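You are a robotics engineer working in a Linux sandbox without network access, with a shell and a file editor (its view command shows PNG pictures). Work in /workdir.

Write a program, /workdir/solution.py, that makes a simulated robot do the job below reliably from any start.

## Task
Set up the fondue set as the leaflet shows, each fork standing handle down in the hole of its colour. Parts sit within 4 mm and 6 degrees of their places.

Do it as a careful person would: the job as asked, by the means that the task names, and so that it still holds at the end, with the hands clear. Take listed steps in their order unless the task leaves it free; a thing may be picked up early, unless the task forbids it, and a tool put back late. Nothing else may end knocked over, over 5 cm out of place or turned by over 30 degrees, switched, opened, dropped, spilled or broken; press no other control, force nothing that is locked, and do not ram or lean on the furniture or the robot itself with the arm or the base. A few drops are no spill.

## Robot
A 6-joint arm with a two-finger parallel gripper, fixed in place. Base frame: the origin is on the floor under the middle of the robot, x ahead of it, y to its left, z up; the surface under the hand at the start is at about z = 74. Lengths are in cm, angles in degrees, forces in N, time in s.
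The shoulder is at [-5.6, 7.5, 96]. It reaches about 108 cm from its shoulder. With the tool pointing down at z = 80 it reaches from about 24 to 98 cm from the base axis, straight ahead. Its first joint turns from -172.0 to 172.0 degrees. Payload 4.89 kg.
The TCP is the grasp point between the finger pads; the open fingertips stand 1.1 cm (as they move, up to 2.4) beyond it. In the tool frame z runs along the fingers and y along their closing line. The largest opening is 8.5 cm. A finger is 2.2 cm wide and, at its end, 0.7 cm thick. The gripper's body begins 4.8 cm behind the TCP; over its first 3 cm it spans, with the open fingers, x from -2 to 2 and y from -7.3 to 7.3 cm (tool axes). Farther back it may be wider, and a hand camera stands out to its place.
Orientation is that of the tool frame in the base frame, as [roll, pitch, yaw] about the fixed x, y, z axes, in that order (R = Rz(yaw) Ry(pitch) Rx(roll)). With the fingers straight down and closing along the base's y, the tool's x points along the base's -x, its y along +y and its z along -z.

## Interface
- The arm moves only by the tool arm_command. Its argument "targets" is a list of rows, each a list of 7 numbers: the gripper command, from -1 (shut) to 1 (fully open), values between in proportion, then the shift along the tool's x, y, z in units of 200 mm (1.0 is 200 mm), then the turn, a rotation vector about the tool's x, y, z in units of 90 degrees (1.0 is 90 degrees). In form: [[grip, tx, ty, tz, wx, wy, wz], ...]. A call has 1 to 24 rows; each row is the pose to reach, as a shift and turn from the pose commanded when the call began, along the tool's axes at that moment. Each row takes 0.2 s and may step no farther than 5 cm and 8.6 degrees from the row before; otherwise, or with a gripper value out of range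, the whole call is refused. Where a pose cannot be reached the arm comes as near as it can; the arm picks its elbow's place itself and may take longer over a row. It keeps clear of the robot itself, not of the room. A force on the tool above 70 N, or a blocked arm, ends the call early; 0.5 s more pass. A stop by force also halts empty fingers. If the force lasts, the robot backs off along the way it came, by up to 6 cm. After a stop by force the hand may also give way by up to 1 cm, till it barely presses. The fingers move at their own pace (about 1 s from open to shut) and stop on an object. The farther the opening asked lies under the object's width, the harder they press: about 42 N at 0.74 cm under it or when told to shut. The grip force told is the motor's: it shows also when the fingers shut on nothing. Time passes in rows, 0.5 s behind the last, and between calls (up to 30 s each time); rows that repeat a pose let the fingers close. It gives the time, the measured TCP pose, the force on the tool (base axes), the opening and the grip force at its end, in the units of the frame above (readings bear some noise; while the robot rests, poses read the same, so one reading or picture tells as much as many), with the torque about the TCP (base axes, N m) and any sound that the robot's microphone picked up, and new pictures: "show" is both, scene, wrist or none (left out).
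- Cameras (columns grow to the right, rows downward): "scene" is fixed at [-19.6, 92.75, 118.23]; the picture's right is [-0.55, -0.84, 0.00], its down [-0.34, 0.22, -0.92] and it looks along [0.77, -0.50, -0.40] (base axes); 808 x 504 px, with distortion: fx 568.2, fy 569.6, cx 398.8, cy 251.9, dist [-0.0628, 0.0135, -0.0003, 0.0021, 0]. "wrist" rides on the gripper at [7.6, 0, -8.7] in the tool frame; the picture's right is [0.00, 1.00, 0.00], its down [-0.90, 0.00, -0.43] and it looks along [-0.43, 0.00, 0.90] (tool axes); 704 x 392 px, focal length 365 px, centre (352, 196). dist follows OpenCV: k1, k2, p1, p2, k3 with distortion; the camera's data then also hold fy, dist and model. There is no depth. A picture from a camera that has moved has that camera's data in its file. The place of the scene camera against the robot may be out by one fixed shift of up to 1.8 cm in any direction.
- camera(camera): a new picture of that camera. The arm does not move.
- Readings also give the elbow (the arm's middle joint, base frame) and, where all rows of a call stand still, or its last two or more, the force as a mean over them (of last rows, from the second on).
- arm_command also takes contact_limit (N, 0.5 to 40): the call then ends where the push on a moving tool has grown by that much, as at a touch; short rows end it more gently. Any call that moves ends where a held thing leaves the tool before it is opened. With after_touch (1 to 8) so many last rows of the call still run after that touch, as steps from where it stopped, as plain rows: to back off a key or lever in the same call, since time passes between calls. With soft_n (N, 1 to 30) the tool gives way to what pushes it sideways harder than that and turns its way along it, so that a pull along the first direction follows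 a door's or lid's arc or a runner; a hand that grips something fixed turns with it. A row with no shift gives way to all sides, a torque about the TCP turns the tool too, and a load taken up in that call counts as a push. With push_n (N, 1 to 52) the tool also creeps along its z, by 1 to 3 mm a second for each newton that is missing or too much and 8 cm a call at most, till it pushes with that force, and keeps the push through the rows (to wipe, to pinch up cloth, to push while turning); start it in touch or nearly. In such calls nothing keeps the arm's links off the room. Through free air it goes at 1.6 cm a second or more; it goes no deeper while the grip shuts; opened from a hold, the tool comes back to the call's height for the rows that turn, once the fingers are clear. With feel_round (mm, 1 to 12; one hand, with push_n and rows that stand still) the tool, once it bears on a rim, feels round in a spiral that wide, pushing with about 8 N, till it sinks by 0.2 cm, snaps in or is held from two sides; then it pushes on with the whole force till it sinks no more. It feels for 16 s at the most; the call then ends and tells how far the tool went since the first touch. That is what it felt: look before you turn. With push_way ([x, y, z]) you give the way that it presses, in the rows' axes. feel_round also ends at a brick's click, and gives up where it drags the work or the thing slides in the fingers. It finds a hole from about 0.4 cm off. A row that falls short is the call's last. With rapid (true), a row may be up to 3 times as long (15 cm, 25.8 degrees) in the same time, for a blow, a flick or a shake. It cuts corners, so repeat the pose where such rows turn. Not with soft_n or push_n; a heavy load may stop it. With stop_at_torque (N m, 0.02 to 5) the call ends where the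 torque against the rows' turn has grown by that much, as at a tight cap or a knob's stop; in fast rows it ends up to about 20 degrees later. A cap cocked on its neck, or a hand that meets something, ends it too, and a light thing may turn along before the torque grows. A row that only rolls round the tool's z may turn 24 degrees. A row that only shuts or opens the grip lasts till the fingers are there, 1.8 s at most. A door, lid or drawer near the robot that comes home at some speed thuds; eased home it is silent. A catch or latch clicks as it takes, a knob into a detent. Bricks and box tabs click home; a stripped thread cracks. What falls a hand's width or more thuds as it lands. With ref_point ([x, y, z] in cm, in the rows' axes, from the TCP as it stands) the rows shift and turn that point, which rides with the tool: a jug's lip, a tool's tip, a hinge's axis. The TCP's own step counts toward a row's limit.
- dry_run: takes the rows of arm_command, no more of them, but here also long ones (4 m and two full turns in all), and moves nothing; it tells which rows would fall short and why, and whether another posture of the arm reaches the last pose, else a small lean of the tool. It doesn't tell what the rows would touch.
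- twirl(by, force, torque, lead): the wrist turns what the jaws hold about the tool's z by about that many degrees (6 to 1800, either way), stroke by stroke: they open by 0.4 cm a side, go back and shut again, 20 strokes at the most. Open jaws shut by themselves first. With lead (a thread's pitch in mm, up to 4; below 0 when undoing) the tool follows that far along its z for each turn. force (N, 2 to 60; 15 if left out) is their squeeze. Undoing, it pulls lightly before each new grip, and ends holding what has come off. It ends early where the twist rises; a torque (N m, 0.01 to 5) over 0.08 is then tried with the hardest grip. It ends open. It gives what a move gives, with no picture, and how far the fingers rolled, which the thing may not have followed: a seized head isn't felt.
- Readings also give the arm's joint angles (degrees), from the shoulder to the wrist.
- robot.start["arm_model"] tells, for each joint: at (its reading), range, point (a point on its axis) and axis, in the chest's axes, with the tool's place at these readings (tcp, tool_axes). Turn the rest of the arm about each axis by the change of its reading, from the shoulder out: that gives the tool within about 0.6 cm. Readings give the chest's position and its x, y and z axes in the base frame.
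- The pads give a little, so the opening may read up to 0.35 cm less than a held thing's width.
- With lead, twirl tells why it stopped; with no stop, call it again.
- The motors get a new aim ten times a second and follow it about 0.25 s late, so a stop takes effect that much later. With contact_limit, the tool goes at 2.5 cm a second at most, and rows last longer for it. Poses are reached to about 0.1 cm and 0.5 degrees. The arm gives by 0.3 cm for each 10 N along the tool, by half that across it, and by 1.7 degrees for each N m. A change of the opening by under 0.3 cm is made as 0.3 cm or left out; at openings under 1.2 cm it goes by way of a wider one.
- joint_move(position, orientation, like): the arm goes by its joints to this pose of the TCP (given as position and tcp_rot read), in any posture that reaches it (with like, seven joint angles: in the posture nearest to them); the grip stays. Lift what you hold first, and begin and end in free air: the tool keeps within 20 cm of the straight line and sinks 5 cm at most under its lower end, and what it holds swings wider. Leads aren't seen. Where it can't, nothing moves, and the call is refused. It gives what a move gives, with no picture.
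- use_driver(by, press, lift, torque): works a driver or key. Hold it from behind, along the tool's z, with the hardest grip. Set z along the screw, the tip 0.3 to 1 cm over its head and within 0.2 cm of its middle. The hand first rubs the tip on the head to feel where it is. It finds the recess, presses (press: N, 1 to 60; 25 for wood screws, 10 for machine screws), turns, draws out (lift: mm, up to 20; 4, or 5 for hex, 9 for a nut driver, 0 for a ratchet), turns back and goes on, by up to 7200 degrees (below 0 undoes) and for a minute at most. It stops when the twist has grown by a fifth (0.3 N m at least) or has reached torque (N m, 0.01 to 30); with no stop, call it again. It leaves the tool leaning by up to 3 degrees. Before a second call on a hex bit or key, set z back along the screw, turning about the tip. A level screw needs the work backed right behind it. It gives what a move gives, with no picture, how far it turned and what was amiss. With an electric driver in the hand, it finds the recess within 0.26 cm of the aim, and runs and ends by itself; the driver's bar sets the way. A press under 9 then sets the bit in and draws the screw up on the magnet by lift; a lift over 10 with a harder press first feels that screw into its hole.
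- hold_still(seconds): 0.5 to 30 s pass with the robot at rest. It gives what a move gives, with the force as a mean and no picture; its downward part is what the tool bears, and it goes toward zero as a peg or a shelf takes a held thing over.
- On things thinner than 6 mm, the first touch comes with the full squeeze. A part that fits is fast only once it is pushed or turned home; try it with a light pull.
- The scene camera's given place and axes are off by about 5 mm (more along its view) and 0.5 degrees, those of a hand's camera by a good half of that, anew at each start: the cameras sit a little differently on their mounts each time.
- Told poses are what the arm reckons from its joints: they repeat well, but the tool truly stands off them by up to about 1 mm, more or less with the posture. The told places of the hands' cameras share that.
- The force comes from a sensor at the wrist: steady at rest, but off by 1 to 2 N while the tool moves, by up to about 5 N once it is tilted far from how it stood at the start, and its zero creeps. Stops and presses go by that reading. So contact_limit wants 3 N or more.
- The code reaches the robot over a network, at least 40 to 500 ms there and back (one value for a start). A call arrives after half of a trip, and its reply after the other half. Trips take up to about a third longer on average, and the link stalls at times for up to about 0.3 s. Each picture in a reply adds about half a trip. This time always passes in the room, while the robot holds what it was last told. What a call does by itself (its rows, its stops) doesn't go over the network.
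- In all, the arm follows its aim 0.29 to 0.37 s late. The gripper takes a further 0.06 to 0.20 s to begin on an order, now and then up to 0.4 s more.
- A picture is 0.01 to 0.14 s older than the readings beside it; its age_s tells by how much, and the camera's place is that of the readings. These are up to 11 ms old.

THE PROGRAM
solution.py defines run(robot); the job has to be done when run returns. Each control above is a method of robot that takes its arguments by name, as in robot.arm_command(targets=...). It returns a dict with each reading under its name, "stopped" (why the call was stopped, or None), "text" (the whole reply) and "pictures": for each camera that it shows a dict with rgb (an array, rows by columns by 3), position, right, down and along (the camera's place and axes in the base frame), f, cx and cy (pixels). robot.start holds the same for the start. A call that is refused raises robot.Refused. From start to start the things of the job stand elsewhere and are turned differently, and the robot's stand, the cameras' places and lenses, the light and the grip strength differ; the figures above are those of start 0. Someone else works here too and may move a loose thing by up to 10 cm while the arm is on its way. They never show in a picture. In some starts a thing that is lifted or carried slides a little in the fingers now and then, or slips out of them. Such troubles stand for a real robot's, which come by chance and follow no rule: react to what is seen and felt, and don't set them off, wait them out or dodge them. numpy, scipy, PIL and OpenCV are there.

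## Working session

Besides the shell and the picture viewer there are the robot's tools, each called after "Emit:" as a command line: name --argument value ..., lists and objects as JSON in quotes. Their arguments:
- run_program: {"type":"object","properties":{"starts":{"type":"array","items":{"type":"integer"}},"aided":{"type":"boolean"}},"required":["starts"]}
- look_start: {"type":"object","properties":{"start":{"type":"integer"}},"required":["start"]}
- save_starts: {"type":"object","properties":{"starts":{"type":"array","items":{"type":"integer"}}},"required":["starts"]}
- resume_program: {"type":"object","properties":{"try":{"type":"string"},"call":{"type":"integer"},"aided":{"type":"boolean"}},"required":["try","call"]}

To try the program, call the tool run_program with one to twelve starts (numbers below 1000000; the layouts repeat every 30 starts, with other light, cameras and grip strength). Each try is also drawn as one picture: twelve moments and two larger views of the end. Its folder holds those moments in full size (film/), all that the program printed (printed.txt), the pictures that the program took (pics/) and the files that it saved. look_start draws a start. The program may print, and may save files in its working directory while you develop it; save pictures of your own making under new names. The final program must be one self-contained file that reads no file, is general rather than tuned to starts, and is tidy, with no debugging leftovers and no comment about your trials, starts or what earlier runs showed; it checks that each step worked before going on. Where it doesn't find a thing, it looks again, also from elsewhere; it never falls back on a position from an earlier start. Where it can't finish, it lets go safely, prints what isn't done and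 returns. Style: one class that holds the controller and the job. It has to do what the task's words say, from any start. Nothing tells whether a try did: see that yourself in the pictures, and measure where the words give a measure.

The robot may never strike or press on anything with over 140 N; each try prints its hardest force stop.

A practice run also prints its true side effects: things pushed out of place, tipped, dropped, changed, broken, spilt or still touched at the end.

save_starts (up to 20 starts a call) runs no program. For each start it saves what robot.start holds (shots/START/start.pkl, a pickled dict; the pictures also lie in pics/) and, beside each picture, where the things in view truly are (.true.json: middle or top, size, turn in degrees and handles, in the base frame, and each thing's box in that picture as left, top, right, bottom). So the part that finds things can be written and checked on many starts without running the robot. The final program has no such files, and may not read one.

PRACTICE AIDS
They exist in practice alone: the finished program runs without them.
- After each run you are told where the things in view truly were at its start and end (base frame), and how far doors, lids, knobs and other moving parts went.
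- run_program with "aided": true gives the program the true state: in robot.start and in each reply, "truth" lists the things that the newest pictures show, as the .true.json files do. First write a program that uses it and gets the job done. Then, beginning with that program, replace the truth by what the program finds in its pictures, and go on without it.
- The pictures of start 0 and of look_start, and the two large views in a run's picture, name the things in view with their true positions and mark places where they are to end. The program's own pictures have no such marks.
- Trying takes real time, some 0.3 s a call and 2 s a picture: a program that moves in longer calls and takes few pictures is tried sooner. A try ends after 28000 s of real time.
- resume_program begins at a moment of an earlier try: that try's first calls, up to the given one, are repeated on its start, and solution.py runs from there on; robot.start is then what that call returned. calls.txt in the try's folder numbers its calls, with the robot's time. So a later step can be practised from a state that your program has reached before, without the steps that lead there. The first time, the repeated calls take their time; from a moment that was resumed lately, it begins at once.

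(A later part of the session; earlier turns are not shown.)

View /tmp/a.png

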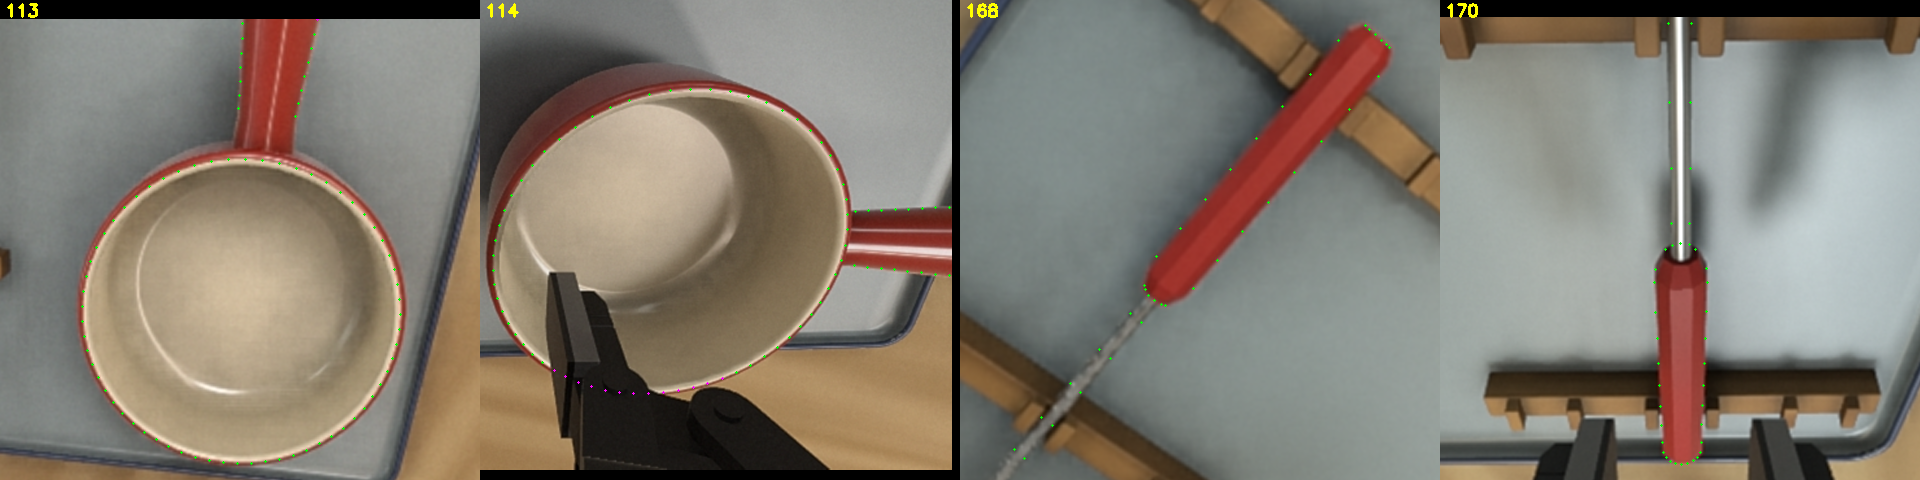

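```bash
cd /workdir && ls -R . | grep -v png | head -60 && cat src/a_head.py src/b_vision.py
```

```text
.:
dev
out.txt
pics
runs
shots
solution.py
src
start0

./dev:
base.py
build.sh
cal.pkl
colours.py
dims.py
fitboard.py
fitparts.py
fix.pkl
ik.py
lib.py
ml.py
mont.py
proto.py
proto2.py
t1.py
t2.py
t3.py
t4.py
tail.py
v0.py

./pics:

./runs:
003_start0
004_start23
005_start1
005_start10
005_start20
006_start10
007_start0
007_start1
007_start3
007_start4
008_start11
008_start12
008_start13
008_start14
008_start15
008_start16
008_start17
008_start5
008_start7
008_start9
009_start12
010_start13
010_start16
010_start5
010_start9
"""Sets up a fondue set: candle cup, tea light, three legs, ring, pot and three forks.

Things are found by fitting their outlines to the pictures of the wrist camera. A pose is a
4 x 4 matrix; a part's origin is the middle of its foot and its z is its axis. Units: cm, degrees.
"""
from types import SimpleNamespace

import cv2
import numpy as np
from scipy.optimize import least_squares
from scipy.spatial.transform import Rotation

UP = np.array([0.0, 0.0, 1.0])


# ---------------------------------------------------------------- geometry

def frame(shift=(0, 0, 0), turn=(0, 0, 0)):
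    """The pose, or stack of poses, with this shift and rotation vector."""
    shift, turn = np.broadcast_arrays(np.asarray(shift, float), np.asarray(turn, float))
    pose = np.zeros(shift.shape[:-1] + (4, 4))
    turn = Rotation.from_rotvec(np.radians(turn).reshape(-1, 3)).as_matrix()
    pose[..., :3, :3] = turn.reshape(shift.shape[:-1] + (3, 3))
    pose[..., :3, 3], pose[..., 3, 3] = shift, 1
    return pose


def inverse(pose):
    return np.linalg.inv(pose)


def apply(pose, points):
    return np.asarray(points) @ np.swapaxes(pose[..., :3, :3], -1, -2) + pose[..., None, :3, 3]


def heading(yaw):
    yaw = np.radians(yaw)
    return np.stack([np.cos(yaw), np.sin(yaw), 0 * yaw], -1)


def bearing(vector):
    return np.degrees(np.arctan2(vector[1], vector[0]))


def wrap(angle, period=360):
    return (angle + period / 2) % period - period / 2


def unit(vectors):
    return vectors / (np.linalg.norm(vectors, axis=-1, keepdims=True) + 1e-9)


def lean(pose):
    """The angle between a pose's z and the vertical."""
    return np.degrees(np.arccos(np.clip(pose[2, 2], -1, 1)))


def gap(a, b):
    """The distance between the origins of two poses, seen from above."""
    return np.linalg.norm(a[:2, 3] - b[:2, 3])


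def fingertip(opening):
    """How far the fingertips stand beyond the TCP; they swing on an arc."""
    return np.sqrt(5.67 ** 2 - (opening / 2 - 0.55) ** 2) - 3.2


# ---------------------------------------------------------------- the parts
# An outline has one row for each edge point. A circular edge is told by the slopes of the two faces
# that meet there (90 faces up, 0 outward); it shows if just one of them faces the camera or, where
# it is a crease with contrast, if either does. A wall shows its two sides.

FLAT, TOP, FOOT, COLLAR = (90, 90), (90, 0), (0, -90), (0, 0)


def circle(radius, z, faces=FLAT, at=(0, 0), count=None, crease=True):
    count = count or int(np.clip(14 * radius, 12, 48))
    return [(*at, z, *out, *np.cross(UP, out), radius, *faces, crease, 0)
            for out in heading(np.arange(count) * 360 / count)]


def wall(radius, start, end, count):
    """start and end are points on the axis, or heights; radius may differ between them."""
    start, end = (point * UP if np.isscalar(point) else np.array(point) for point in (start, end))
    return [(*centre, 0, 0, 0, *unit(end - start), width, 0, 0, 0, side) for side in (-1, 1)
            for centre, width in zip(np.linspace(start, end, count), np.linspace(*np.resize(radius, 2), count))]


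def patch(colour, radius, z, at=(0, 0), count=8):
    """Points round a circle that show this colour."""
    return [(colour, np.array([*at, z]) + radius * heading(np.arange(count) * 360 / count))]


def shape(outline, colours=(), period=0):
    """period is the turn about its axis after which the part looks the same; 0 if it is round."""
    table = np.array(outline, float)
    return SimpleNamespace(
        centre=table[:, :3], out=table[:, 3:6], along=table[:, 6:9], radius=table[:, 9],
        faces=heading(table[:, 10:12].T), crease=table[:, 12] > 0, side=table[:, 13], colours=colours, period=period)


BOARD_THICKNESS, TRAY_FLOOR, RECESS_DEPTH, HOLE_DEPTH = 2.8, 0.4, 0.6, 2.2
LEG_HOLES = [5.8 * heading(angle)[:2] for angle in (90, 210, 330)]
FORK_HOLES = {"blue": (11.8, 5.0), "yellow": (11.8, 0.0), "red": (11.8, -5.0)}

# The board's origin is the middle of the recess, level with the top; x points to the fork holes.
BOARD_MARKS = shape(sum((circle(1.355, 0, at=at, count=24) for at in FORK_HOLES.values()), []),
                    sum((patch(colour, 1.0, 0, at) for colour, at in FORK_HOLES.items()), []), period=360)
BOARD = shape(sum((circle(1.355, 0, at=at, count=24) + circle(0.66, 0, at=at) for at in FORK_HOLES.values()), [])
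              + sum((circle(0.635, 0, at=at, count=16) for at in LEG_HOLES), []), BOARD_MARKS.colours)
CUP = shape(circle(2.41, 1.58, TOP) + circle(2.39, 0.02, FOOT, count=24) + circle(2.1, 1.4, count=12),
            patch("brass", 2.2, 1.6) + patch("brass", 1.2, 1.0))
TEA_LIGHT = shape(circle(1.92, 1.7, TOP, count=36) + circle(1.9, 0.05, FOOT, count=12), patch("pale", 1.2, 1.7))
RING = shape(circle(6.89, 0.8, TOP) + circle(4.46, 0.8) + circle(6.9, 0, FOOT, count=24)
             + sum((circle(0.425, 0.8, at=at) for at in LEG_HOLES), []),
             patch("dark", 5.0, 0.8, count=12) + patch("dark", 6.5, 0.8, count=12), period=120)
POT = shape(circle(5.475, 6.22, count=64) + wall((0.88, 1.15), (-6.8, 0, 4.7), (-9.6, 0, 5.2), 8),
            patch("red", 0.4, 5.0, (-8.5, 0)) + patch("cream", 4.6, 6.0), period=360)
LEG_TOP = circle(0.61, 8.8, TOP) + circle(0.3, 8.8, COLLAR, count=8) + wall(0.3, 9.1, 9.5, 2)
LEG = shape(LEG_TOP + wall(0.6, 0.5, 8.4, 10) + circle(0.6, 0.1, (0, -45), count=20, crease=False)
            + circle(0.5, 0, (-45, -90), crease=False))
RACKED_LEG = shape(LEG_TOP + wall(0.6, 2.4, 8.4, 8) + circle(0.69, 1.6, COLLAR))
SEATED_LEG = shape(LEG_TOP + wall(0.6, 3.0, 8.4, 8) + circle(0.635, HOLE_DEPTH, COLLAR))
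FORK_TOP = (circle(0.6, 7.5, (0, 25), crease=False) + circle(0.37, 8.0, (25, 90), crease=False)
            + wall(0.2, 8.8, 14, 5))
FORK = (FORK_TOP + wall(0.59, 0.6, 7.2, 8) + circle(0.59, 0.25, (0, -33), count=20, crease=False)
        + circle(0.43, 0, (-33, -90), crease=False))


def fork_shape(colour, outline, heights):
    return shape(outline, sum((patch(colour, 0.1, z, count=2) for z in heights), []))


# ---------------------------------------------------------------- pictures

def colour_maps(lab):
    """For each colour name, how well (0 to 1) each pixel shows it."""
    light, chroma = lab[..., 0], np.hypot(lab[..., 1], lab[..., 2])
    hue = np.degrees(np.arctan2(lab[..., 2], lab[..., 1]))
    purity = chroma / (light + 16)

    def ramp(value, none, full):
        return np.clip((value - none) / (full - none), 0, 1)

    def near(centre, width):
        return ramp(abs(wrap(hue - centre)), width + 10, width)

    return {
        "red": near(32, 10) * ramp(purity, 0.4, 0.6),
        "yellow": near(83, 12) * ramp(purity, 0.47, 0.6),
        "blue": near(280, 20) * ramp(purity, 0.15, 0.3),
        "brass": near(88, 22) * np.maximum(ramp(purity, 0.42, 0.55), ramp(light, 88, 95)),
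        "pale": ramp(light, 45, 65) * ramp(purity, 0.3, 0.2),
        "cream": ramp(light, 30, 45) * ramp(purity, 0.42, 0.3) * near(85, 25),
        "dark": ramp(light, 52, 42) * ramp(chroma, 12, 7),
    }


def make_view(picture, camera, tool, opening):
    """Prepares a picture: its colours, its edges by direction, and the pixels that no finger hides."""
    lab = cv2.cvtColor(picture["rgb"].astype(np.float32) / 255, cv2.COLOR_RGB2Lab)
    lab = cv2.GaussianBlur(lab, (0, 0), 0.7)
    across, down = cv2.Sobel(lab, -1, 1, 0) / 8, cv2.Sobel(lab, -1, 0, 1) / 8
    power = (across ** 2 + down ** 2).sum(2)
    noise = np.sqrt(np.median(power))
    edges = np.dstack([(across ** 2 - down ** 2).sum(2), 2 * (across * down).sum(2)])
    edges /= (power + (2.5 * noise) ** 2)[..., None]
    view = SimpleNamespace(
        camera=camera, tool=tool, f=picture["f"], centre=np.array([picture["cx"], picture["cy"]]),
        lab=lab, noise=noise, colours=colour_maps(lab), free=np.ones(lab.shape[:2], np.float32),
        edges=[edges, cv2.GaussianBlur(edges, (0, 0), 1.5) * 1.5])
    pad = [(x, y, z) for x in (-1.1, 1.1) for y, z in ((0, 0), (0.75, 0), (1.3, -2), (1.5, -4), (0, -6))]
    link = [(1.3, 1.0, -3.7), (1.3, 3.0, -4.3), (1.3, 4.0, -7), (-1, 0, -7)]
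    for side in (-1, 1):
        for body in (pad, link):
            corners = (np.array(body) + (0, opening / 2, fingertip(opening))) * (1, side, 1)
            hull = cv2.convexHull(project(view, apply(tool, corners)).round().astype(np.int32))
            cv2.fillConvexPoly(view.free, hull, 0)
    view.free = cv2.erode(view.free, np.ones((5, 5)), borderValue=0)
    return view


def project(view, points):
    local = (points - view.camera[:3, 3]) @ view.camera[:3, :3]
    return local[..., :2] / np.maximum(local[..., 2:], 1e-3) * view.f + view.centre


def sample(image, pixels):
    """The image's values at these pixels; 0 outside."""
    flat = np.clip(pixels.reshape(-1, 2), -9, 9999).astype(np.float32)
    rows = np.resize(flat, (len(flat) // 1000 + 1, 1000, 2))
    values = cv2.remap(image, rows, None, cv2.INTER_LINEAR)
    return values.reshape(rows.size // 2, -1)[:len(flat)].reshape(pixels.shape[:-1] + image.shape[2:])


def trace(view, part, poses):
    """A part's outline in a picture: pixels, unit normals, and which points face the camera."""
    eye = np.einsum("...ji,...j->...i", poses[..., :3, :3], view.camera[:3, 3] - poses[..., :3, 3])
    eye = eye[..., None, :] - part.centre
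    across = np.cross(part.along, eye)
    graze = np.minimum(part.radius / (np.linalg.norm(across, axis=-1) + 1e-9), 1)[..., None]
    across = unit(across)
    flank = graze * np.cross(across, part.along) + np.sqrt(1 - graze ** 2) * part.side[:, None] * across
    walls = part.side != 0
    out = np.where(walls[:, None], flank, part.out)
    beside = (out * eye).sum(-1) - part.radius
    first, second = (face[:, 0] * beside + face[:, 1] * eye[..., 2] > 0 for face in part.faces)
    facing = np.where(walls, graze[..., 0] < 1, (first != second) | (first & part.crease))
    points = part.centre + part.radius[:, None] * out
    pixels = project(view, apply(poses, points))
    tangent = unit(project(view, apply(poses, points + 0.01 * part.along)) - pixels)
    return pixels, tangent[..., ::-1] * (1, -1), facing


def edge_match(view, part, poses, coarse=False):
    """How well the picture's edges follow the outline (up to 1), and how many points they bear out."""
    pixels, normals, facing = trace(view, part, poses)
    seen = facing * (sample(view.free, pixels) > 0.5)
    edges = sample(view.edges[coarse], pixels)
    x, y = normals[..., 0], normals[..., 1]
    support = ((edges[..., 0] * (x * x - y * y) + edges[..., 1] * 2 * x * y) * seen).sum(-1)
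    return support / np.maximum(seen.sum(-1), 0.4 * facing.sum(-1) + 1), support


def colour_match(view, part, poses):
    """How well the part's colours show (0 to 1), where they are in sight."""
    if not part.colours:
        return np.ones(poses.shape[:-2])
    shown = seen = total = 0
    for colour, points in part.colours:
        pixels = project(view, apply(poses, points))
        free = sample(view.free, pixels)
        shown = shown + (sample(view.colours[colour], pixels) * free).sum(-1)
        seen, total = seen + free.sum(-1), total + len(points)
    return shown / np.maximum(seen, 0.4 * total)


def match(view, part, poses, coarse=False):
    return edge_match(view, part, poses, coarse)[0] * (0.25 + 0.75 * colour_match(view, part, poses))


def nearest_edges(view, part, pose, reach):
    """The edge next to each outline point: which points have one, its pixel, normal and weight."""
    pixels, normals, facing = trace(view, part, pose)
    steps = np.arange(-reach - 1.5, reach + 2, 0.5)
    lines = pixels[:, None] + steps[:, None] * normals[:, None]
    profile = sample(view.lab, lines)
    slope = np.linalg.norm(profile[:, 2:] - profile[:, :-2], axis=2)
    left, middle, right = slope[:, :-2], slope[:, 1:-1], slope[:, 2:]
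    strength = middle / (middle + 5 * view.noise)
    peaks = (middle > left) & (middle >= right) & (middle > 1.5 * view.noise)
    merit = peaks * strength * np.exp(-0.5 * (steps[2:-2] / (0.6 * reach)) ** 2)
    best = np.arange(len(pixels)), merit.argmax(1)
    curve = np.minimum((left - 2 * middle + right)[best], -1e-6)
    offset = steps[2:-2][best[1]] + 0.25 * (left - right)[best] / curve
    found = pixels + offset[:, None] * normals
    good = facing & (merit[best] > 0) & (sample(view.free, pixels) > 0.5) & (sample(view.free, found) > 0.5)
    return good, found[good], normals[good], strength[best][good]


def misfit(view, part, pose, edges):
    good, found, normals, weight = edges
    return ((trace(view, part, pose)[0][good] - found) * normals).sum(1) * weight


def nudge(pose, change, axes=None):
    """The pose after a small shift and turn (six numbers) in these axes, else in its own."""
    step = frame(change[..., :3], change[..., 3:])
    return pose @ step if axes is None else axes @ step @ inverse(axes) @ pose


def fit(views, part, pose, spread, axes=None, start=np.zeros(6), reaches=(4, 2.5, 1.5)):
    """Draws a pose onto the edges; spread tells how far each of its six numbers may be off."""
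    x = start / spread
    for reach in reaches:
        edges = [nearest_edges(view, part, nudge(pose, x * spread, axes), reach) for view in views]

        def errors(x):
            moved = nudge(pose, x * spread, axes)
            pixels = np.concatenate([misfit(v, part, moved, e) for v, e in zip(views, edges)]) / (0.2 * reach)
            return np.r_[np.sign(pixels) * np.sqrt(np.log1p(pixels ** 2)), x]

        x = least_squares(errors, x, max_nfev=8).x
    return nudge(pose, x * spread, axes)


def search(views, part, pose, spread, axes=None):
    """Like fit, for a pose that may be off by many pixels: tries ever closer clouds of poses first."""
    random = np.random.default_rng(0)
    best = np.zeros((1, 6))
    for scale, count in ((1, 1500), (0.4, 600), (0.15, 400), (0.06, 300)):
        cloud = np.r_[best, best[random.integers(len(best), size=count)] + scale * random.normal(size=(count, 6))]
        poses = nudge(pose, cloud * spread, axes)
        merit = np.mean([match(view, part, poses, scale > 0.2) for view in views], 0) - 0.003 * (cloud ** 2).sum(1)
        best = cloud[np.argsort(-merit)[:15]]
    return fit(views, part, pose, spread, axes, best[0] * spread, (2.5, 1.5))


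def detect(view, part, rest, near=None, radius=60, count=4):
    """The likeliest places of a part in one picture, each with its match, best first.

    rest is the pose that the part would have at x = y = 0 and yaw 0.
    """
    middle = view.camera[:2, 3] if near is None else near[:2]
    key = part.colours[0][1].mean(0) if part.colours else part.centre.mean(0)
    key = apply(rest, key)[0]
    distance = view.camera[2, 3] - key[2]
    ticks = np.arange(-radius, radius, 2.5 * distance / view.f)
    spots = np.stack(np.meshgrid(ticks, ticks, key[2]), -1).reshape(-1, 3)
    spots = spots[np.hypot(*spots.T[:2]) < radius] + (*middle, 0)
    spots = spots[sample(view.free, project(view, spots)) > 0.5]
    turn = frame(-key) @ rest
    if part.colours:
        colour, points = part.colours[0]
        shown = sample(view.colours[colour], project(view, spots[:, None] + apply(turn, points)))
        spots = spots[shown.mean(1) > 0.45]
    period = part.period if rest[2, 2] > 0.5 else 360
    yaws = np.arange(0, period, 4.0) if period else np.zeros(1)
    found = []
    for some in np.array_split(spots, len(spots) * len(yaws) // 20000 + 1):
        poses = (frame(some[:, None], yaws[:, None] * UP) @ turn).reshape(-1, 4, 4)
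        poses = poses[colour_match(view, part, poses) > 0.45]
        if len(poses):
            found.append((match(view, part, poses, coarse=True), poses))
    if not found:
        return []
    merit, poses = map(np.concatenate, zip(*found))
    results = []
    while len(results) < count and merit.max() > 0.15:
        best = poses[merit.argmax()]
        merit[np.linalg.norm(poses[:, :2, 3] - best[:2, 3], axis=1) < 1.5] = 0
        best = fit([view], part, best, np.array([0.3, 0.3, 0.2, 0.1, 0.1, 3]), frame(best[:3, 3]))
        results.append((float(match(view, part, best)), best))
    return sorted(results, key=lambda result: -result[0])
```

```bash
cd /workdir && cat src/c_arm.py src/d_job.py
```

```text
# ---------------------------------------------------------------- the arm

DOWN = frame(turn=(0, 180, 0))
WIDEST = 8.5


def hand(position=(0, 0, 0), yaw=0, tilt=0, roll=0):
    """A tool pose: fingers down, the camera looking toward yaw; tilt swings the fingers that way."""
    pose = frame(position)
    pose[:3, :3] = Rotation.from_euler("ZYX", [yaw, -tilt, roll], degrees=True).as_matrix()
    return pose @ DOWN


def hand_angles(pose):
    """Yaw, tilt and roll of a tool pose; the yaw is counted so that the last joint needn't flip."""
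    yaw, pitch, roll = Rotation.from_matrix((pose @ DOWN)[:3, :3]).as_euler("ZYX", degrees=True)
    arm = bearing(pose[:2, 3] - (6, 0)) - 11
    return np.array([arm + wrap(yaw - arm), -pitch, roll])


def raised(pose, height):
    return frame(height * UP) @ pose


def strain(tool):
    """0 for a pose that the arm reaches with ease; grows beyond its reach and its wrist's limits."""
    wrist = tool[:3, 3] - 24.2 * tool[:3, 2] - (6, 0, 96)
    turn = bearing(wrist) - np.degrees(np.arcsin(min(1, 13.4 / np.hypot(*wrist[:2]))))
    bend = np.cross(heading(turn + 90), tool[:3, 2])
    wrist += 10 * unit(bend)
    reach = np.hypot(wrist @ heading(turn), wrist[2])
    twist = abs(bearing([bend @ tool[:3, 0], bend @ tool[:3, 1]]))
    return max(0, reach - 80) + max(0, twist - 165) / 5 + 20 * max(0, 0.3 - np.linalg.norm(bend))


def clearance(tool, opening, posts):
    """The least distance between the hand and upright posts, each (x, y, radius, top)."""
    def box(low, high):
        ticks = [np.linspace(a, b, int(b - a) + 2) for a, b in zip(low, high)]
        return np.stack(np.meshgrid(*ticks), -1).reshape(-1, 3)

    inner, tip = opening / 2, fingertip(opening)
    half = np.r_[box((-1.1, inner, tip - 1), (1.1, inner + 0.8, tip)),
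                 box((-1.1, inner, tip - 4), (1.1, inner + 1.5, tip - 1)),
                 box((-1.5, inner, tip - 6), (1.5, inner + 3.3, tip - 4.2)),
                 box((-2, 0, -7), (2, 7.3, -4.8)), box((2, 0, -9), (11, 3, -7))]
    points = apply(tool, np.r_[half, half * (1, -1, 1)])[:, None]
    posts = np.reshape(posts, (-1, 4))
    aside = np.linalg.norm(points[..., :2] - posts[:, :2], axis=2) - posts[:, 2]
    return np.maximum(aside, points[..., 2] - posts[:, 3]).min(initial=10)


# ---------------------------------------------------------------- the steps of the leaflet

def grips_from_above(height, width, yaws=range(0, 360, 15), radius=0):
    """Tool poses in a part's axes, with the fingertips at this height and closing along a radius."""
    return [hand(radius * heading(yaw) + (height + fingertip(width)) * UP, yaw + 90) for yaw in yaws]


LYING = frame(turn=(0, -90, 0))


def grip_on_lying_rod(height, tilt=25):
    """A slanted grip that lets the hand stand a lying rod up, with the camera away from its foot."""
    return frame(height * UP) @ inverse(LYING) @ hand(tilt=tilt) @ frame(-1.55 * UP)


def step(name, part, rest, grips, jaws, seat, entry, radius, height, held=None, turns=range(0, 360, 15)):
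    """One part to be put in its place.

    part and held are its shapes as it waits and in the hand; rest is how it waits, over the tray's
    floor; jaws are the openings before the grip, on the part, and asked for; seat is its place on the
    board, which it enters from the height entry; turns are the yaws that it may have there.
    """
    return SimpleNamespace(
        name=name, part=part, held=held or part, rest=rest, grips=grips, open=jaws[0], width=jaws[1],
        squeeze=jaws[2], seat=frame(seat), entry=entry, radius=radius, height=height, turns=turns,
        rod=radius < 1, pose=None, done=False)


def leaflet():
    steps = [
        step("candle cup", CUP, frame(), grips_from_above(0.8, 4.8), (6.8, 4.8, 4.0),
             (0, 0, -RECESS_DEPTH), 0.6, 2.4, 1.6),
        step("tea light", TEA_LIGHT, frame(), grips_from_above(1.0, 3.8), (5.8, 3.8, 3.4),
             (0, 0, 0.3), 0.7, 1.9, 1.7)]
    steps += [
        step(f"leg {number}", STANDING_LEG, frame(), grips_from_above(5.4, 1.2), (3.2, 1.2, 0),
             (*hole, -HOLE_DEPTH), HOLE_DEPTH, 0.6, 10, held=LEG)
        for number, hole in enumerate(LEG_HOLES, 1)]
    steps += [
        step("ring", RING, frame(0.9 * UP), grips_from_above(0.1, 2.5, (30, 150, 270), 5.675), (4.5, 2.5, 0),
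             (0, 0, 6.6), 1.2, 6.9, 0.8, turns=(0, 120, 240)),
        step("pot", POT, frame(), grips_from_above(3.9, 0.6, (0,), 5.4), (3.0, 0.6, 0),
             (0, 0, 6.6), 0.9, 5.7, 6.4, turns=(0,))]
    steps += [
        step(f"{colour} fork", FORKS[colour], frame(1.6 * UP) @ LYING, [grip_on_lying_rod(5.8)], (2.8, 1.15, 0),
             (*hole, -HOLE_DEPTH), HOLE_DEPTH, 0.6, 19.2, turns=range(0, -50, -5))
        for colour, hole in FORK_HOLES.items()]
    return steps


class Fondue:
    """The controller and the job."""

    def __init__(self, robot):
        self.robot = robot
        self.read(robot.start)
        self.asked = self.opening
        picture = robot.start["pictures"]["wrist"]
        camera = frame(picture["position"])
        axes = np.stack([picture["right"], picture["down"], picture["along"]], 1)
        camera[:3, :3] = Rotation.from_matrix(axes).as_matrix()
        self.mount = inverse(self.tool) @ camera
        self.table = 74.0
        self.board = None
        self.steps = leaflet()
        self.rack = []
        self.held = None
        self.hold = None

    # ------------------------------------------------------------ moving

    def read(self, reply):
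        self.reply = reply
        self.opening = reply["opening"]
        self.tool = frame(reply["position"])
        self.tool[:3, :3] = Rotation.from_euler("xyz", reply["tcp_rot"], degrees=True).as_matrix()

    def move(self, *goals, opening=None, stride=4.0, rest=0, show=False, **options):
        """Goes through the goals in straight lines. Returns False if the move was cut short."""
        if opening is not None:
            self.asked = opening
        path, start = [], self.tool
        for goal in goals:
            a, b = (np.r_[pose[:3, 3], hand_angles(pose)] for pose in (start, goal))
            count = int(max(np.linalg.norm(b[:3] - a[:3]) / stride, abs(b[3:] - a[3:]).sum() / 8)) + 1
            path += [hand(point[:3], *point[3:]) for point in np.linspace(a, b, count + 1)[1:]]
            start = goal
        path += [start] * rest
        while path:
            rows, path = inverse(self.tool) @ path[:24], path[24:]
            turns = Rotation.from_matrix(rows[:, :3, :3]).as_rotvec(degrees=True)
            targets = np.c_[np.full(len(rows), 2 * self.asked / WIDEST - 1), rows[:, :3, 3] / 20, turns / 90]
            if show and not path:
                options["show"] = "wrist"
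            self.read(self.robot.arm_command(targets=targets.tolist(), **options))
            stopped = self.reply["stopped"] or ""
            if self.held and ("left the tool" in stopped or self.opening < self.held.width - 0.35):
                raise Setback("it slipped out of the fingers")
            if stopped or "out of reach" in self.reply["text"]:
                return False
        return True

    def over(self, tool):
        """The pose above this one, upright enough and high enough to travel from."""
        yaw, tilt, _ = hand_angles(tool)
        return hand((*tool[:2, 3], max(tool[2, 3], self.table + 24)), yaw, max(tilt, -20))

    def travel(self, goal, **options):
        """Goes to the goal over the tops of all things."""
        if not self.move(self.over(self.tool), self.over(goal), goal, **options):
            raise Setback("the arm was stopped on its way")

    def settle(self, goal):
        """Goes to a pose close by as exactly as the arm can."""
        for _ in range(4):
            self.move(goal, stride=2, rest=1)
            if np.linalg.norm((self.tool - goal)[:3] @ (0, 0, 5, 1)) < 0.05:
                break

    def best(self, tools, opening, yaw, but):
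        """Of these tool poses, the one that is in reach, clear of the other things, and nearest to yaw."""
        posts = list(self.rack)
        for other in self.steps:
            if other is not but and other.pose is not None and lean(other.pose) < 45:
                posts.append((*other.pose[:2, 3], other.radius, other.pose[2, 3] + other.height))
        return min(tools, key=lambda tool: abs(wrap(hand_angles(tool)[0] - yaw)) + 200 * strain(tool)
                   + 100 * max(0, 1.5 - clearance(tool, opening, posts)))

    # ------------------------------------------------------------ looking

    def look(self):
        """The picture that the last move ended with, else a new one."""
        if "wrist" not in self.reply.get("pictures", {}):
            self.move(rest=1, show=True)
        return make_view(self.reply["pictures"]["wrist"], self.tool @ self.mount, self.tool, self.opening)

    def gaze(self, point, distance, turn=0, tilt=0):
        """Looks at a point from this far; turn is the yaw away from the arm's own direction."""
        eye = self.mount[:3, 3] + distance * np.array([-0.29, 0, 0.957])
        tool = hand(point, bearing(point) + turn, tilt) @ frame(-eye)
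        while strain(tool) > 0 and np.hypot(*tool[:2, 3]) > 45:
            tool = frame(-2 * heading(bearing(point))) @ tool
        self.travel(tool, opening=None if self.held else WIDEST, rest=1, show=True)
        return self.look()

    def stations(self):
        """Points to look at, from the likeliest on, that together cover all the table within reach."""
        if self.board is None:
            scene = self.robot.start["pictures"]["scene"]
            eye, along = np.array(scene["position"]), np.array(scene["along"])
            middle = bearing(eye + along * (self.table - eye[2]) / along[2])
        else:
            middle = bearing(self.board[:2, 3])
        for turn, radius in ((25, 72), (-25, 72), (0, 62), (30, 55), (-30, 55), (20, 85), (-20, 85),
                             (60, 65), (-60, 65), (0, 42), (95, 65), (-95, 65)):
            yield radius * heading(wrap(middle + turn)) + self.table * UP

    def find_board(self):
        """Finds the board: first where it last stood, then anywhere."""
        known = [] if self.board is None else [(apply(self.board, (8, 0, 0))[0], turn) for turn in (0, -50, 50)]
        for point, turn in known + [(point, 0) for point in self.stations()]:
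            view = self.gaze(point, 40, turn, -10)
            if self.track_board(view):
                return view
        raise Setback("the board is not to be seen")

    def track_board(self, view):
        """Brings the board's pose up to date if this picture shows it."""
        if self.board is not None:
            pose = search([view], BOARD, self.board, np.array([0.1, 0.1, 0.05, 0.02, 0.02, 0.2]))
            if edge_match(view, BOARD, pose)[1] > 24:
                self.board = pose
                return True
        for merit, pose in detect(view, BOARD_MARKS, frame((self.table + BOARD_THICKNESS) * UP))[:1]:
            if merit > 0.55:
                for part in self.steps:
                    if part.done:
                        part.pose = pose @ inverse(self.board) @ part.pose
                self.board = pose
                return True
        return False

    def calibrate(self):
        """Finds how the camera truly sits on the hand, and the board, from views at several angles."""
        views, poses = [], []
        for distance, turn, tilt in ((38, 0, -5), (25, 0, 22), (30, -75, -25), (24, 0, -18), (30, 75, -25),
                                     (28, 75, 10), (28, -75, 10)):
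            view = self.gaze(apply(self.board, (4, 0, 0))[0], distance, turn, tilt)
            pose = search([view], BOARD, self.board, np.array([0.6, 0.6, 0.4, 0.3, 0.3, 1.5]))
            if match(view, BOARD, pose) > 0.6:
                views.append(view)
                poses.append(pose)
        if len(views) < 5:
            raise Setback("the board was lost from sight")
        spread = np.array([1, 1, 1, 0.03, 0.03, 3, 0.3, 0.3, 0.3, 0.5, 0.5, 0.5])
        board = frame(poses[0][:3, 3], bearing(poses[0][:2, 0]) * UP)
        edges = [nearest_edges(view, BOARD, pose, 1.5) for view, pose in zip(views, poses)]

        def errors(x):
            for view in views:
                view.camera = view.tool @ nudge(self.mount, (x * spread)[6:])
            pose = nudge(board, (x * spread)[:6])
            return np.r_[np.concatenate([misfit(v, BOARD, pose, e) for v, e in zip(views, edges)]) / 2, x]

        solved = least_squares(errors, np.zeros(12))
        if np.median(abs(solved.fun)) > 0.5:
            raise Setback("the views of the board disagree")
        self.board = nudge(board, (solved.x * spread)[:6])
        self.mount = nudge(self.mount, (solved.x * spread)[6:])
        self.table = self.board[2, 3] - BOARD_THICKNESS

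    def spot(self, view, part, near=None):
        """Where this picture shows the part, not counting where its likes are known to be."""
        rest = raised(part.rest, self.table + TRAY_FLOOR)
        taken = [other.pose for other in self.steps if other is not part and other.part is part.part
                 and other.pose is not None]
        for merit, pose in detect(view, part.part, rest, near, 60 if near is None else 14, count=6):
            if merit > 0.6 and all(gap(pose, other) > 2 for other in taken):
                return pose
        return None

    def survey(self, parts):
        """Looks over the table till all these parts have been seen."""
        for part in parts:
            part.pose = None
        for point in self.stations():
            view = self.gaze(point, 44, 0, -8)
            for part in parts:
                if part.pose is None:
                    part.pose = self.spot(view, part)
            if all(part.pose is not None for part in parts):
                break

    def sight(self, part):
        """Finds the part from close by and returns the picture."""
        for turn in (-45, 45, 0, -90):
            if part.pose is None:
                self.survey([other for other in self.steps if not other.done])
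            if part.pose is None:
                break
            middle = apply(part.pose, (0, 0, min(part.height, 10) / 2))[0]
            view = self.gaze(middle, 22 + part.radius, turn)
            pose = self.spot(view, part, middle)
            if pose is not None:
                part.pose = pose
                return view
            if turn == 45:
                part.pose = None
        raise Setback("it is not to be seen")

    # ------------------------------------------------------------ taking and placing

    def grip_for(self, part):
        tools = [part.pose @ grip for grip in part.grips]
        return self.best(tools, part.open, bearing(part.pose[:2, 3]), part)

    def pick(self, part):
        """Takes the part and lifts it."""
        first = self.sight(part)
        grip = inverse(part.pose) @ self.grip_for(part)
        tool = part.pose @ grip
        top = apply(part.pose, (0, 0, part.height))[0, 2]
        self.travel(raised(tool, max(4, top + 3.5 - tool[2, 3])), opening=part.open, rest=1, show=True)
        views = [first, self.look()]
        part.pose = search(views, part.part, part.pose, np.array([0.2, 0.2, 0.1, 0.3, 0.3, 1.5]),
                           frame(part.pose[:3, 3]))
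        if min(match(view, part.part, part.pose) for view in views) < 0.4:
            raise Setback("it is no longer where it was seen")
        tool = part.pose @ grip
        self.move(raised(tool, self.tool[2, 3] - tool[2, 3]))
        if not self.move(raised(tool, 0.3), stride=0.5, contact_limit=8):
            raise Setback("the fingers met something")
        self.settle(tool)
        self.move(opening=part.squeeze, rest=5)
        if abs(self.opening - part.width) > 0.25:
            raise Setback("the fingers did not close on it")
        self.hold = inverse(self.tool) @ part.pose
        self.hold = frame((0, -apply(self.hold, grip[:3, 3])[0, 1], 0)) @ self.hold
        self.held = part
        self.move(raised(self.tool, 3), stride=1)

    def gauge(self, view, foot=None):
        """Brings the part's pose in the hand up to date; foot is its height where a touch has told it."""
        part = self.held
        pose = view.tool @ self.hold
        spread = np.array([0.2, 0.03, 0.3, 0.3, 1.5, 0.5 if part.rod else 1.5])
        if foot is not None:
            pose = raised(pose, foot - pose[2, 3])
            spread[2] = 0.02
        axes = frame((view.tool @ (0, 0, 1.5, 1))[:3], hand_angles(view.tool)[0] * UP)
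        pose = search([view], part.held, pose, spread, axes)
        if match(view, part.held, pose) > 0.3:
            self.hold = inverse(view.tool) @ pose

    def seat_for(self, part):
        """The part's place on the board, turned as suits the hand."""
        seats = [self.board @ part.seat @ frame(turn=turn * UP) for turn in part.turns]
        tools = [seat @ inverse(self.hold) for seat in seats]
        yaw = hand_angles(tools[0])[0] if part.rest[2, 2] < 0.5 else bearing(self.board[:2, 1])
        tool = self.best(tools, part.open, yaw, part)
        return inverse(self.board) @ tool @ self.hold

    def aim(self, seat, height):
        """The tool pose that holds the part this high over its seat."""
        return raised(self.board @ seat, height) @ inverse(self.hold)

    def approach(self, part):
        """Carries the part to where the camera sees the board just ahead of it."""
        for _ in range(3):
            seat = self.seat_for(part)
            before = self.board
            self.travel(self.aim(seat, part.entry + 1) @ frame(-9 * UP), rest=1, show=True)
            view = self.look()
            self.gauge(view)
            if not self.track_board(view):
                self.find_board()
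                self.travel(self.aim(seat, part.entry + 1) @ frame(-9 * UP))
            if gap(before, self.board) < 1:
                return seat
        raise Setback("the board does not stay in its place")

    def insert(self, part, seat):
        """Lowers the part onto its seat by touch; after a miss it looks again and feels round."""
        offsets = [(0, 0)] * 3 + [(radius, yaw) for radius in (0.15, 0.3) for yaw in range(0, 360, int(9 / radius))]
        self.move(self.aim(seat, part.entry + 3), stride=2, rest=1, show=True)
        view = self.look()
        self.gauge(view)
        self.track_board(view)
        for radius, yaw in offsets:
            shifted = frame(radius * heading(yaw)) @ seat
            self.settle(self.aim(shifted, part.entry + 0.4))
            self.move(raised(self.tool, -part.entry - 1.2), stride=0.15, contact_limit=7, show=True)
            view = self.look()
            level = (self.board @ seat)[2, 3]
            if not part.rod:
                self.gauge(view)
            short = (self.tool @ self.hold)[2, 3] - level
            if short < (1.0 if part.rod else 0.3):
                return
            if part.rod:
                self.gauge(view, level + part.entry)
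            self.move(raised(self.tool, part.entry + 0.4 - min(short, part.entry)), stride=0.5)
        raise Setback("it does not go into its place")

    def release(self):
        """Lets go and draws the hand back along the fingers."""
        part, self.held = self.held, None
        part.pose = self.tool @ self.hold
        self.move(opening=part.width + 1.4, rest=4)
        self.move(self.tool @ frame(-10 * UP), stride=2)

    def check(self, part, seat):
        """Whether the pictures show the part in its place."""
        for turn in (0, -60):
            goal = self.board @ seat
            view = self.gaze(apply(goal, (0, 0, min(part.height, 10) / 2))[0], 30, turn)
            self.track_board(view)
            goal = self.board @ seat
            pose = search([view], part.held, goal, np.array([0.15, 0.15, 0.1, 1, 1, 2]))
            if match(view, part.held, pose) > 0.3 and gap(pose, goal) < 0.3:
                part.pose = pose
                return True
        return False

    def put(self, part):
        self.pick(part)
        seat = self.approach(part)
        self.insert(part, seat)
        self.release()
        part.done = True
        if not self.check(part, seat):
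            print("check failed", part.name)

    def work(self):
        self.find_board()
        self.calibrate()
        self.survey(self.steps)
        self.rack = [(*part.pose[:2, 3], 2.5, self.table + 2) for part in self.steps if part.part is STANDING_LEG]
        for part in self.steps:
            for attempt in range(3):
                try:
                    self.put(part)
                    break
                except Setback as setback:
                    print(part.name, setback)
                    if self.held and "slipped" not in str(setback):
                        return
                    self.held = None
                    self.move(opening=part.open, rest=3)
        self.move(self.over(self.tool))


class Setback(Exception):
    """A step went wrong."""


def run(robot):
    Fondue(robot).work()
```

```bash
cd /workdir && cat dev/build.sh dev/tail.py dev/lib.py; ls runs dev
```

```text
cd /workdir; cat src/a_head.py src/b_vision.py src/c_arm.py src/d_job.py > solution.py; [ "$1" = final ] || cat dev/tail.py >> solution.py; python -c "import solution"


# ---- development wrapper
import pickle, sys, time, traceback
np.set_printoptions(precision=2, suppress=True, linewidth=220)
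OUT = open('out.txt', 'w'); LOG = []; DEPTH = [0]
def P(*a): print(*a, file=OUT, flush=True)
def stack():
    f = sys._getframe(); names = []
    while f:
        if f.f_code.co_name in Fondue.__dict__ and 'self' in f.f_locals: names.append(f.f_code.co_name)
        f = f.f_back
    return '>'.join(names[::-1][1:])
class Spy:
    def __init__(s, r): s.r = r; s.start = r.start; s.Refused = r.Refused; s.n = 0; s.F = None
    def __getattr__(s, name):
        def call(**k):
            d = getattr(s.r, name)(**k); s.n += 1; F = s.F; where = stack()
            e = {a: b for a, b in d.items() if a not in ('pictures', 'text')}
            e.update(n=s.n, where=where, mount=F.mount, board=F.board, hold=F.hold, held=F.held.name if F.held else None, cur=CUR[0],
                     poses={p.name: p.pose for p in F.steps}, pic={a: b for a, b in d.get('pictures', {}).get('wrist', {}).items() if a != 'rgb'})
            LOG.append(e)
            if d['stopped'] or 'out of reach' in d['text']: P('  #%d STOP' % s.n, where, (d['stopped'] or 'REACH')[:50], np.array(d['position']), 'F', d['force'], 'op', d['opening'])
            return d
        return call
CUR = ['']
def tru(F, part):
    nm = {'ring': 'pot ring', 'pot': 'fondue pot'}.get(part.name, 'stand leg' if 'leg' in part.name else part.name.replace(' fork', ' fondue fork'))
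    return [t for t in F.reply.get('truth', []) if t['name'] == nm]
def cmp(F, part, pose):
    ts = tru(F, part)
    if not ts or pose is None: return ''
    c = apply(pose, (-2.4 if part.name == 'pot' else 0, 0, part.height / 2))[0]; t = min(ts, key=lambda t: np.linalg.norm(c - t['centre']))
    return 'err %s lean %.1f/%s yaw %.1f/%s' % (c - t['centre'], lean(pose), t['tilt'], bearing(pose[:2, 0]) if lean(pose) < 45 else bearing(-pose[:2, 2]), t['yaw'])
_search = search
def search(views, part, pose, spread, axes=None):
    t = time.process_time(); r = _search(views, part, pose, spread, axes); A = pose if axes is None else axes; D = inverse(A) @ r @ inverse(pose) @ A; F = FF[0]
    p = [s for s in F.steps if s.name == CUR[0]]
    P('  #%d' % F.robot.n, stack()[4:], 'BOARD' if part is BOARD else '', 'm', np.array([match(v, part, r) for v in views]), '%.0f' % edge_match(views[-1], part, r)[1], 'd', D[:3, 3], Rotation.from_matrix(D[:3, :3]).as_rotvec(degrees=True).round(1), cmp(F, p[0], r) if p and part is not BOARD else '')
    return r
_detect = detect
def detect(view, part, rest, *a, **k):
    t = time.process_time(); r = _detect(view, part, rest, *a, **k); F = FF[0]
    P('  #%d' % F.robot.n, stack(), 'detect', ([s.name for s in F.steps if s.part is part] + ['other'])[0], ' '.join('%.2f%s' % (m, p[:2, 3].round(1)) for m, p in r[:4]), '%.1fs' % (time.process_time() - t)); return r
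def hook(name, after=None, before=None):
    f = getattr(Fondue, name)
    def g(self, *a, **k):
        if before: before(self, *a)
        r = f(self, *a, **k)
        if after: after(self, r, *a)
        return r
    setattr(Fondue, name, g)
def b_put(F, part): CUR[0] = part.name; P('==', part.name, 't', F.reply['time'], '#', F.robot.n)
hook('put', before=b_put)
hook('calibrate', after=lambda F, r: P('CAL', F.board[:3, 3], bearing(F.board[:2, 0]), F.mount[:3, 3], [(np.array(t['centre']) - 3 * heading(t['yaw']), t['yaw']) for t in F.reply.get('truth', []) if 'board' in t['name']]))
def b_rel(F, *a):
    pose = F.tool @ F.hold; P('  #%d release' % F.robot.n, 'in board', (inverse(F.board) @ pose)[:3, 3] - F.held.seat[:3, 3], 'lean %.1f' % lean(pose), 'tool', hand_angles(F.tool), 'F', F.reply['force'])
hook('release', before=b_rel)
_init = Setback.__init__
def init(s, *a): P('SETBACK', CUR[0], '#%d' % FF[0].robot.n, stack(), *a); _init(s, *a)
Setback.__init__ = init
FF = [None]
def run(robot):
    spy = Spy(robot); F = Fondue(spy); spy.F = F; FF[0] = F
    try: F.work()
    except BaseException: P(traceback.format_exc()); raise
    finally:
        P('END t', F.reply['time'], 'calls', spy.n, 'cpu', time.process_time()); pickle.dump(LOG, open('log.pkl', 'wb'))
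import pickle,glob,time,sys
exec(''.join(open('/workdir/src/'+f).read() for f in ('a_head.py','b_vision.py','c_arm.py')))
np.set_printoptions(precision=2,suppress=True,linewidth=200)
def load(run):
    L=pickle.load(open(f'/workdir/runs/{run}/log.pkl','rb'))
    for e in L: e['run']=run
    for e,f in zip([e for e in L if e['pic']],sorted(glob.glob(f'/workdir/runs/{run}/pics/*_wrist.png'),key=lambda f:int(f.split('/')[-1].split('_')[0]))[1:]): e['file']=f
    return {e['n']:e for e in L}
def tool(d):
    H=frame(d['position']); H[:3,:3]=Rotation.from_euler('xyz',d['tcp_rot'],degrees=True).as_matrix(); return H
def rgb(d): return cv2.imread(d['file'])[...,::-1].copy()
def mk(d):
    H=tool(d); return make_view(dict(d['pic'],rgb=rgb(d)),H@d['mount'],H,d['opening'])
def draw(d,v,items,sc=1,crop=None):
    a=cv2.resize(rgb(d)[...,::-1],None,fx=sc,fy=sc,interpolation=cv2.INTER_CUBIC).copy()
    for part,pose,col in items:
        px,n,f=trace(v,part,pose)
        for p,ok in zip(px[f],sample(v.free,px[f])):
            cv2.circle(a,tuple(np.clip((p+.5)*sc-.5,-1e4,1e4).round().astype(int).tolist()),1,col if ok>.5 else (255,0,255),-1)
    if crop is not None:
        c=(np.array(crop[:2])*sc).astype(int); h=int(crop[2]*sc); a=cv2.copyMakeBorder(a,2*h,2*h,2*h,2*h,0)[c[1]+h:c[1]+3*h,c[0]+h:c[0]+3*h].copy()
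    cv2.putText(a,str(d['n']),(5,16),0,0.55,(0,255,255),2)
    return a
def sheet(ims,cols,f='/tmp/a.png'):
    ims=list(ims)
    while len(ims)%cols: ims.append(ims[0]*0)
    cv2.imwrite(f,np.vstack([np.hstack(ims[i:i+cols]) for i in range(0,len(ims),cols)]))
def tname(n): return {'ring': 'pot ring', 'pot': 'fondue pot'}.get(n, 'stand leg' if 'leg' in n else n.replace(' fork', ' fondue fork'))
def truth(d,name,near=None):
    name=tname(name); ts=[t for t in d['truth'] if t['name']==name]
    if not ts: return None
    t=min(ts,key=lambda t:np.linalg.norm(np.array(t['centre'][:2])-(d['position'][:2] if near is None else near[:2])))
    c=np.array(t['centre'],float); y=t['yaw']
    if 'board' in name: return frame(c-3.0*heading(y)+1.4*UP,(0,0,y))
    if 'fork' in name and t['tilt']>45: return frame(c+9.6*heading(y),(0,0,y))@frame(turn=(0,-90,0))
    if name=='fondue pot': c=c+2.4*heading(y)
    return frame(c-t['size'][2]/2*UP,(0,0,y))
dev:
base.py
build.sh
cal.pkl
colours.py
dims.py
fitboard.py
fitparts.py
fix.pkl
ik.py
lib.py
ml.py
mont.py
proto.py
proto2.py
t1.py
t2.py
t3.py
t4.py
tail.py
v0.py

runs:
003_start0
004_start23
005_start1
005_start10
005_start20
006_start10
007_start0
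007_start1
007_start3
007_start4
008_start11
008_start12
008_start13
008_start14
008_start15
008_start16
008_start17
008_start5
008_start7
008_start9
009_start12
010_start13
010_start16
010_start5
010_start9
```

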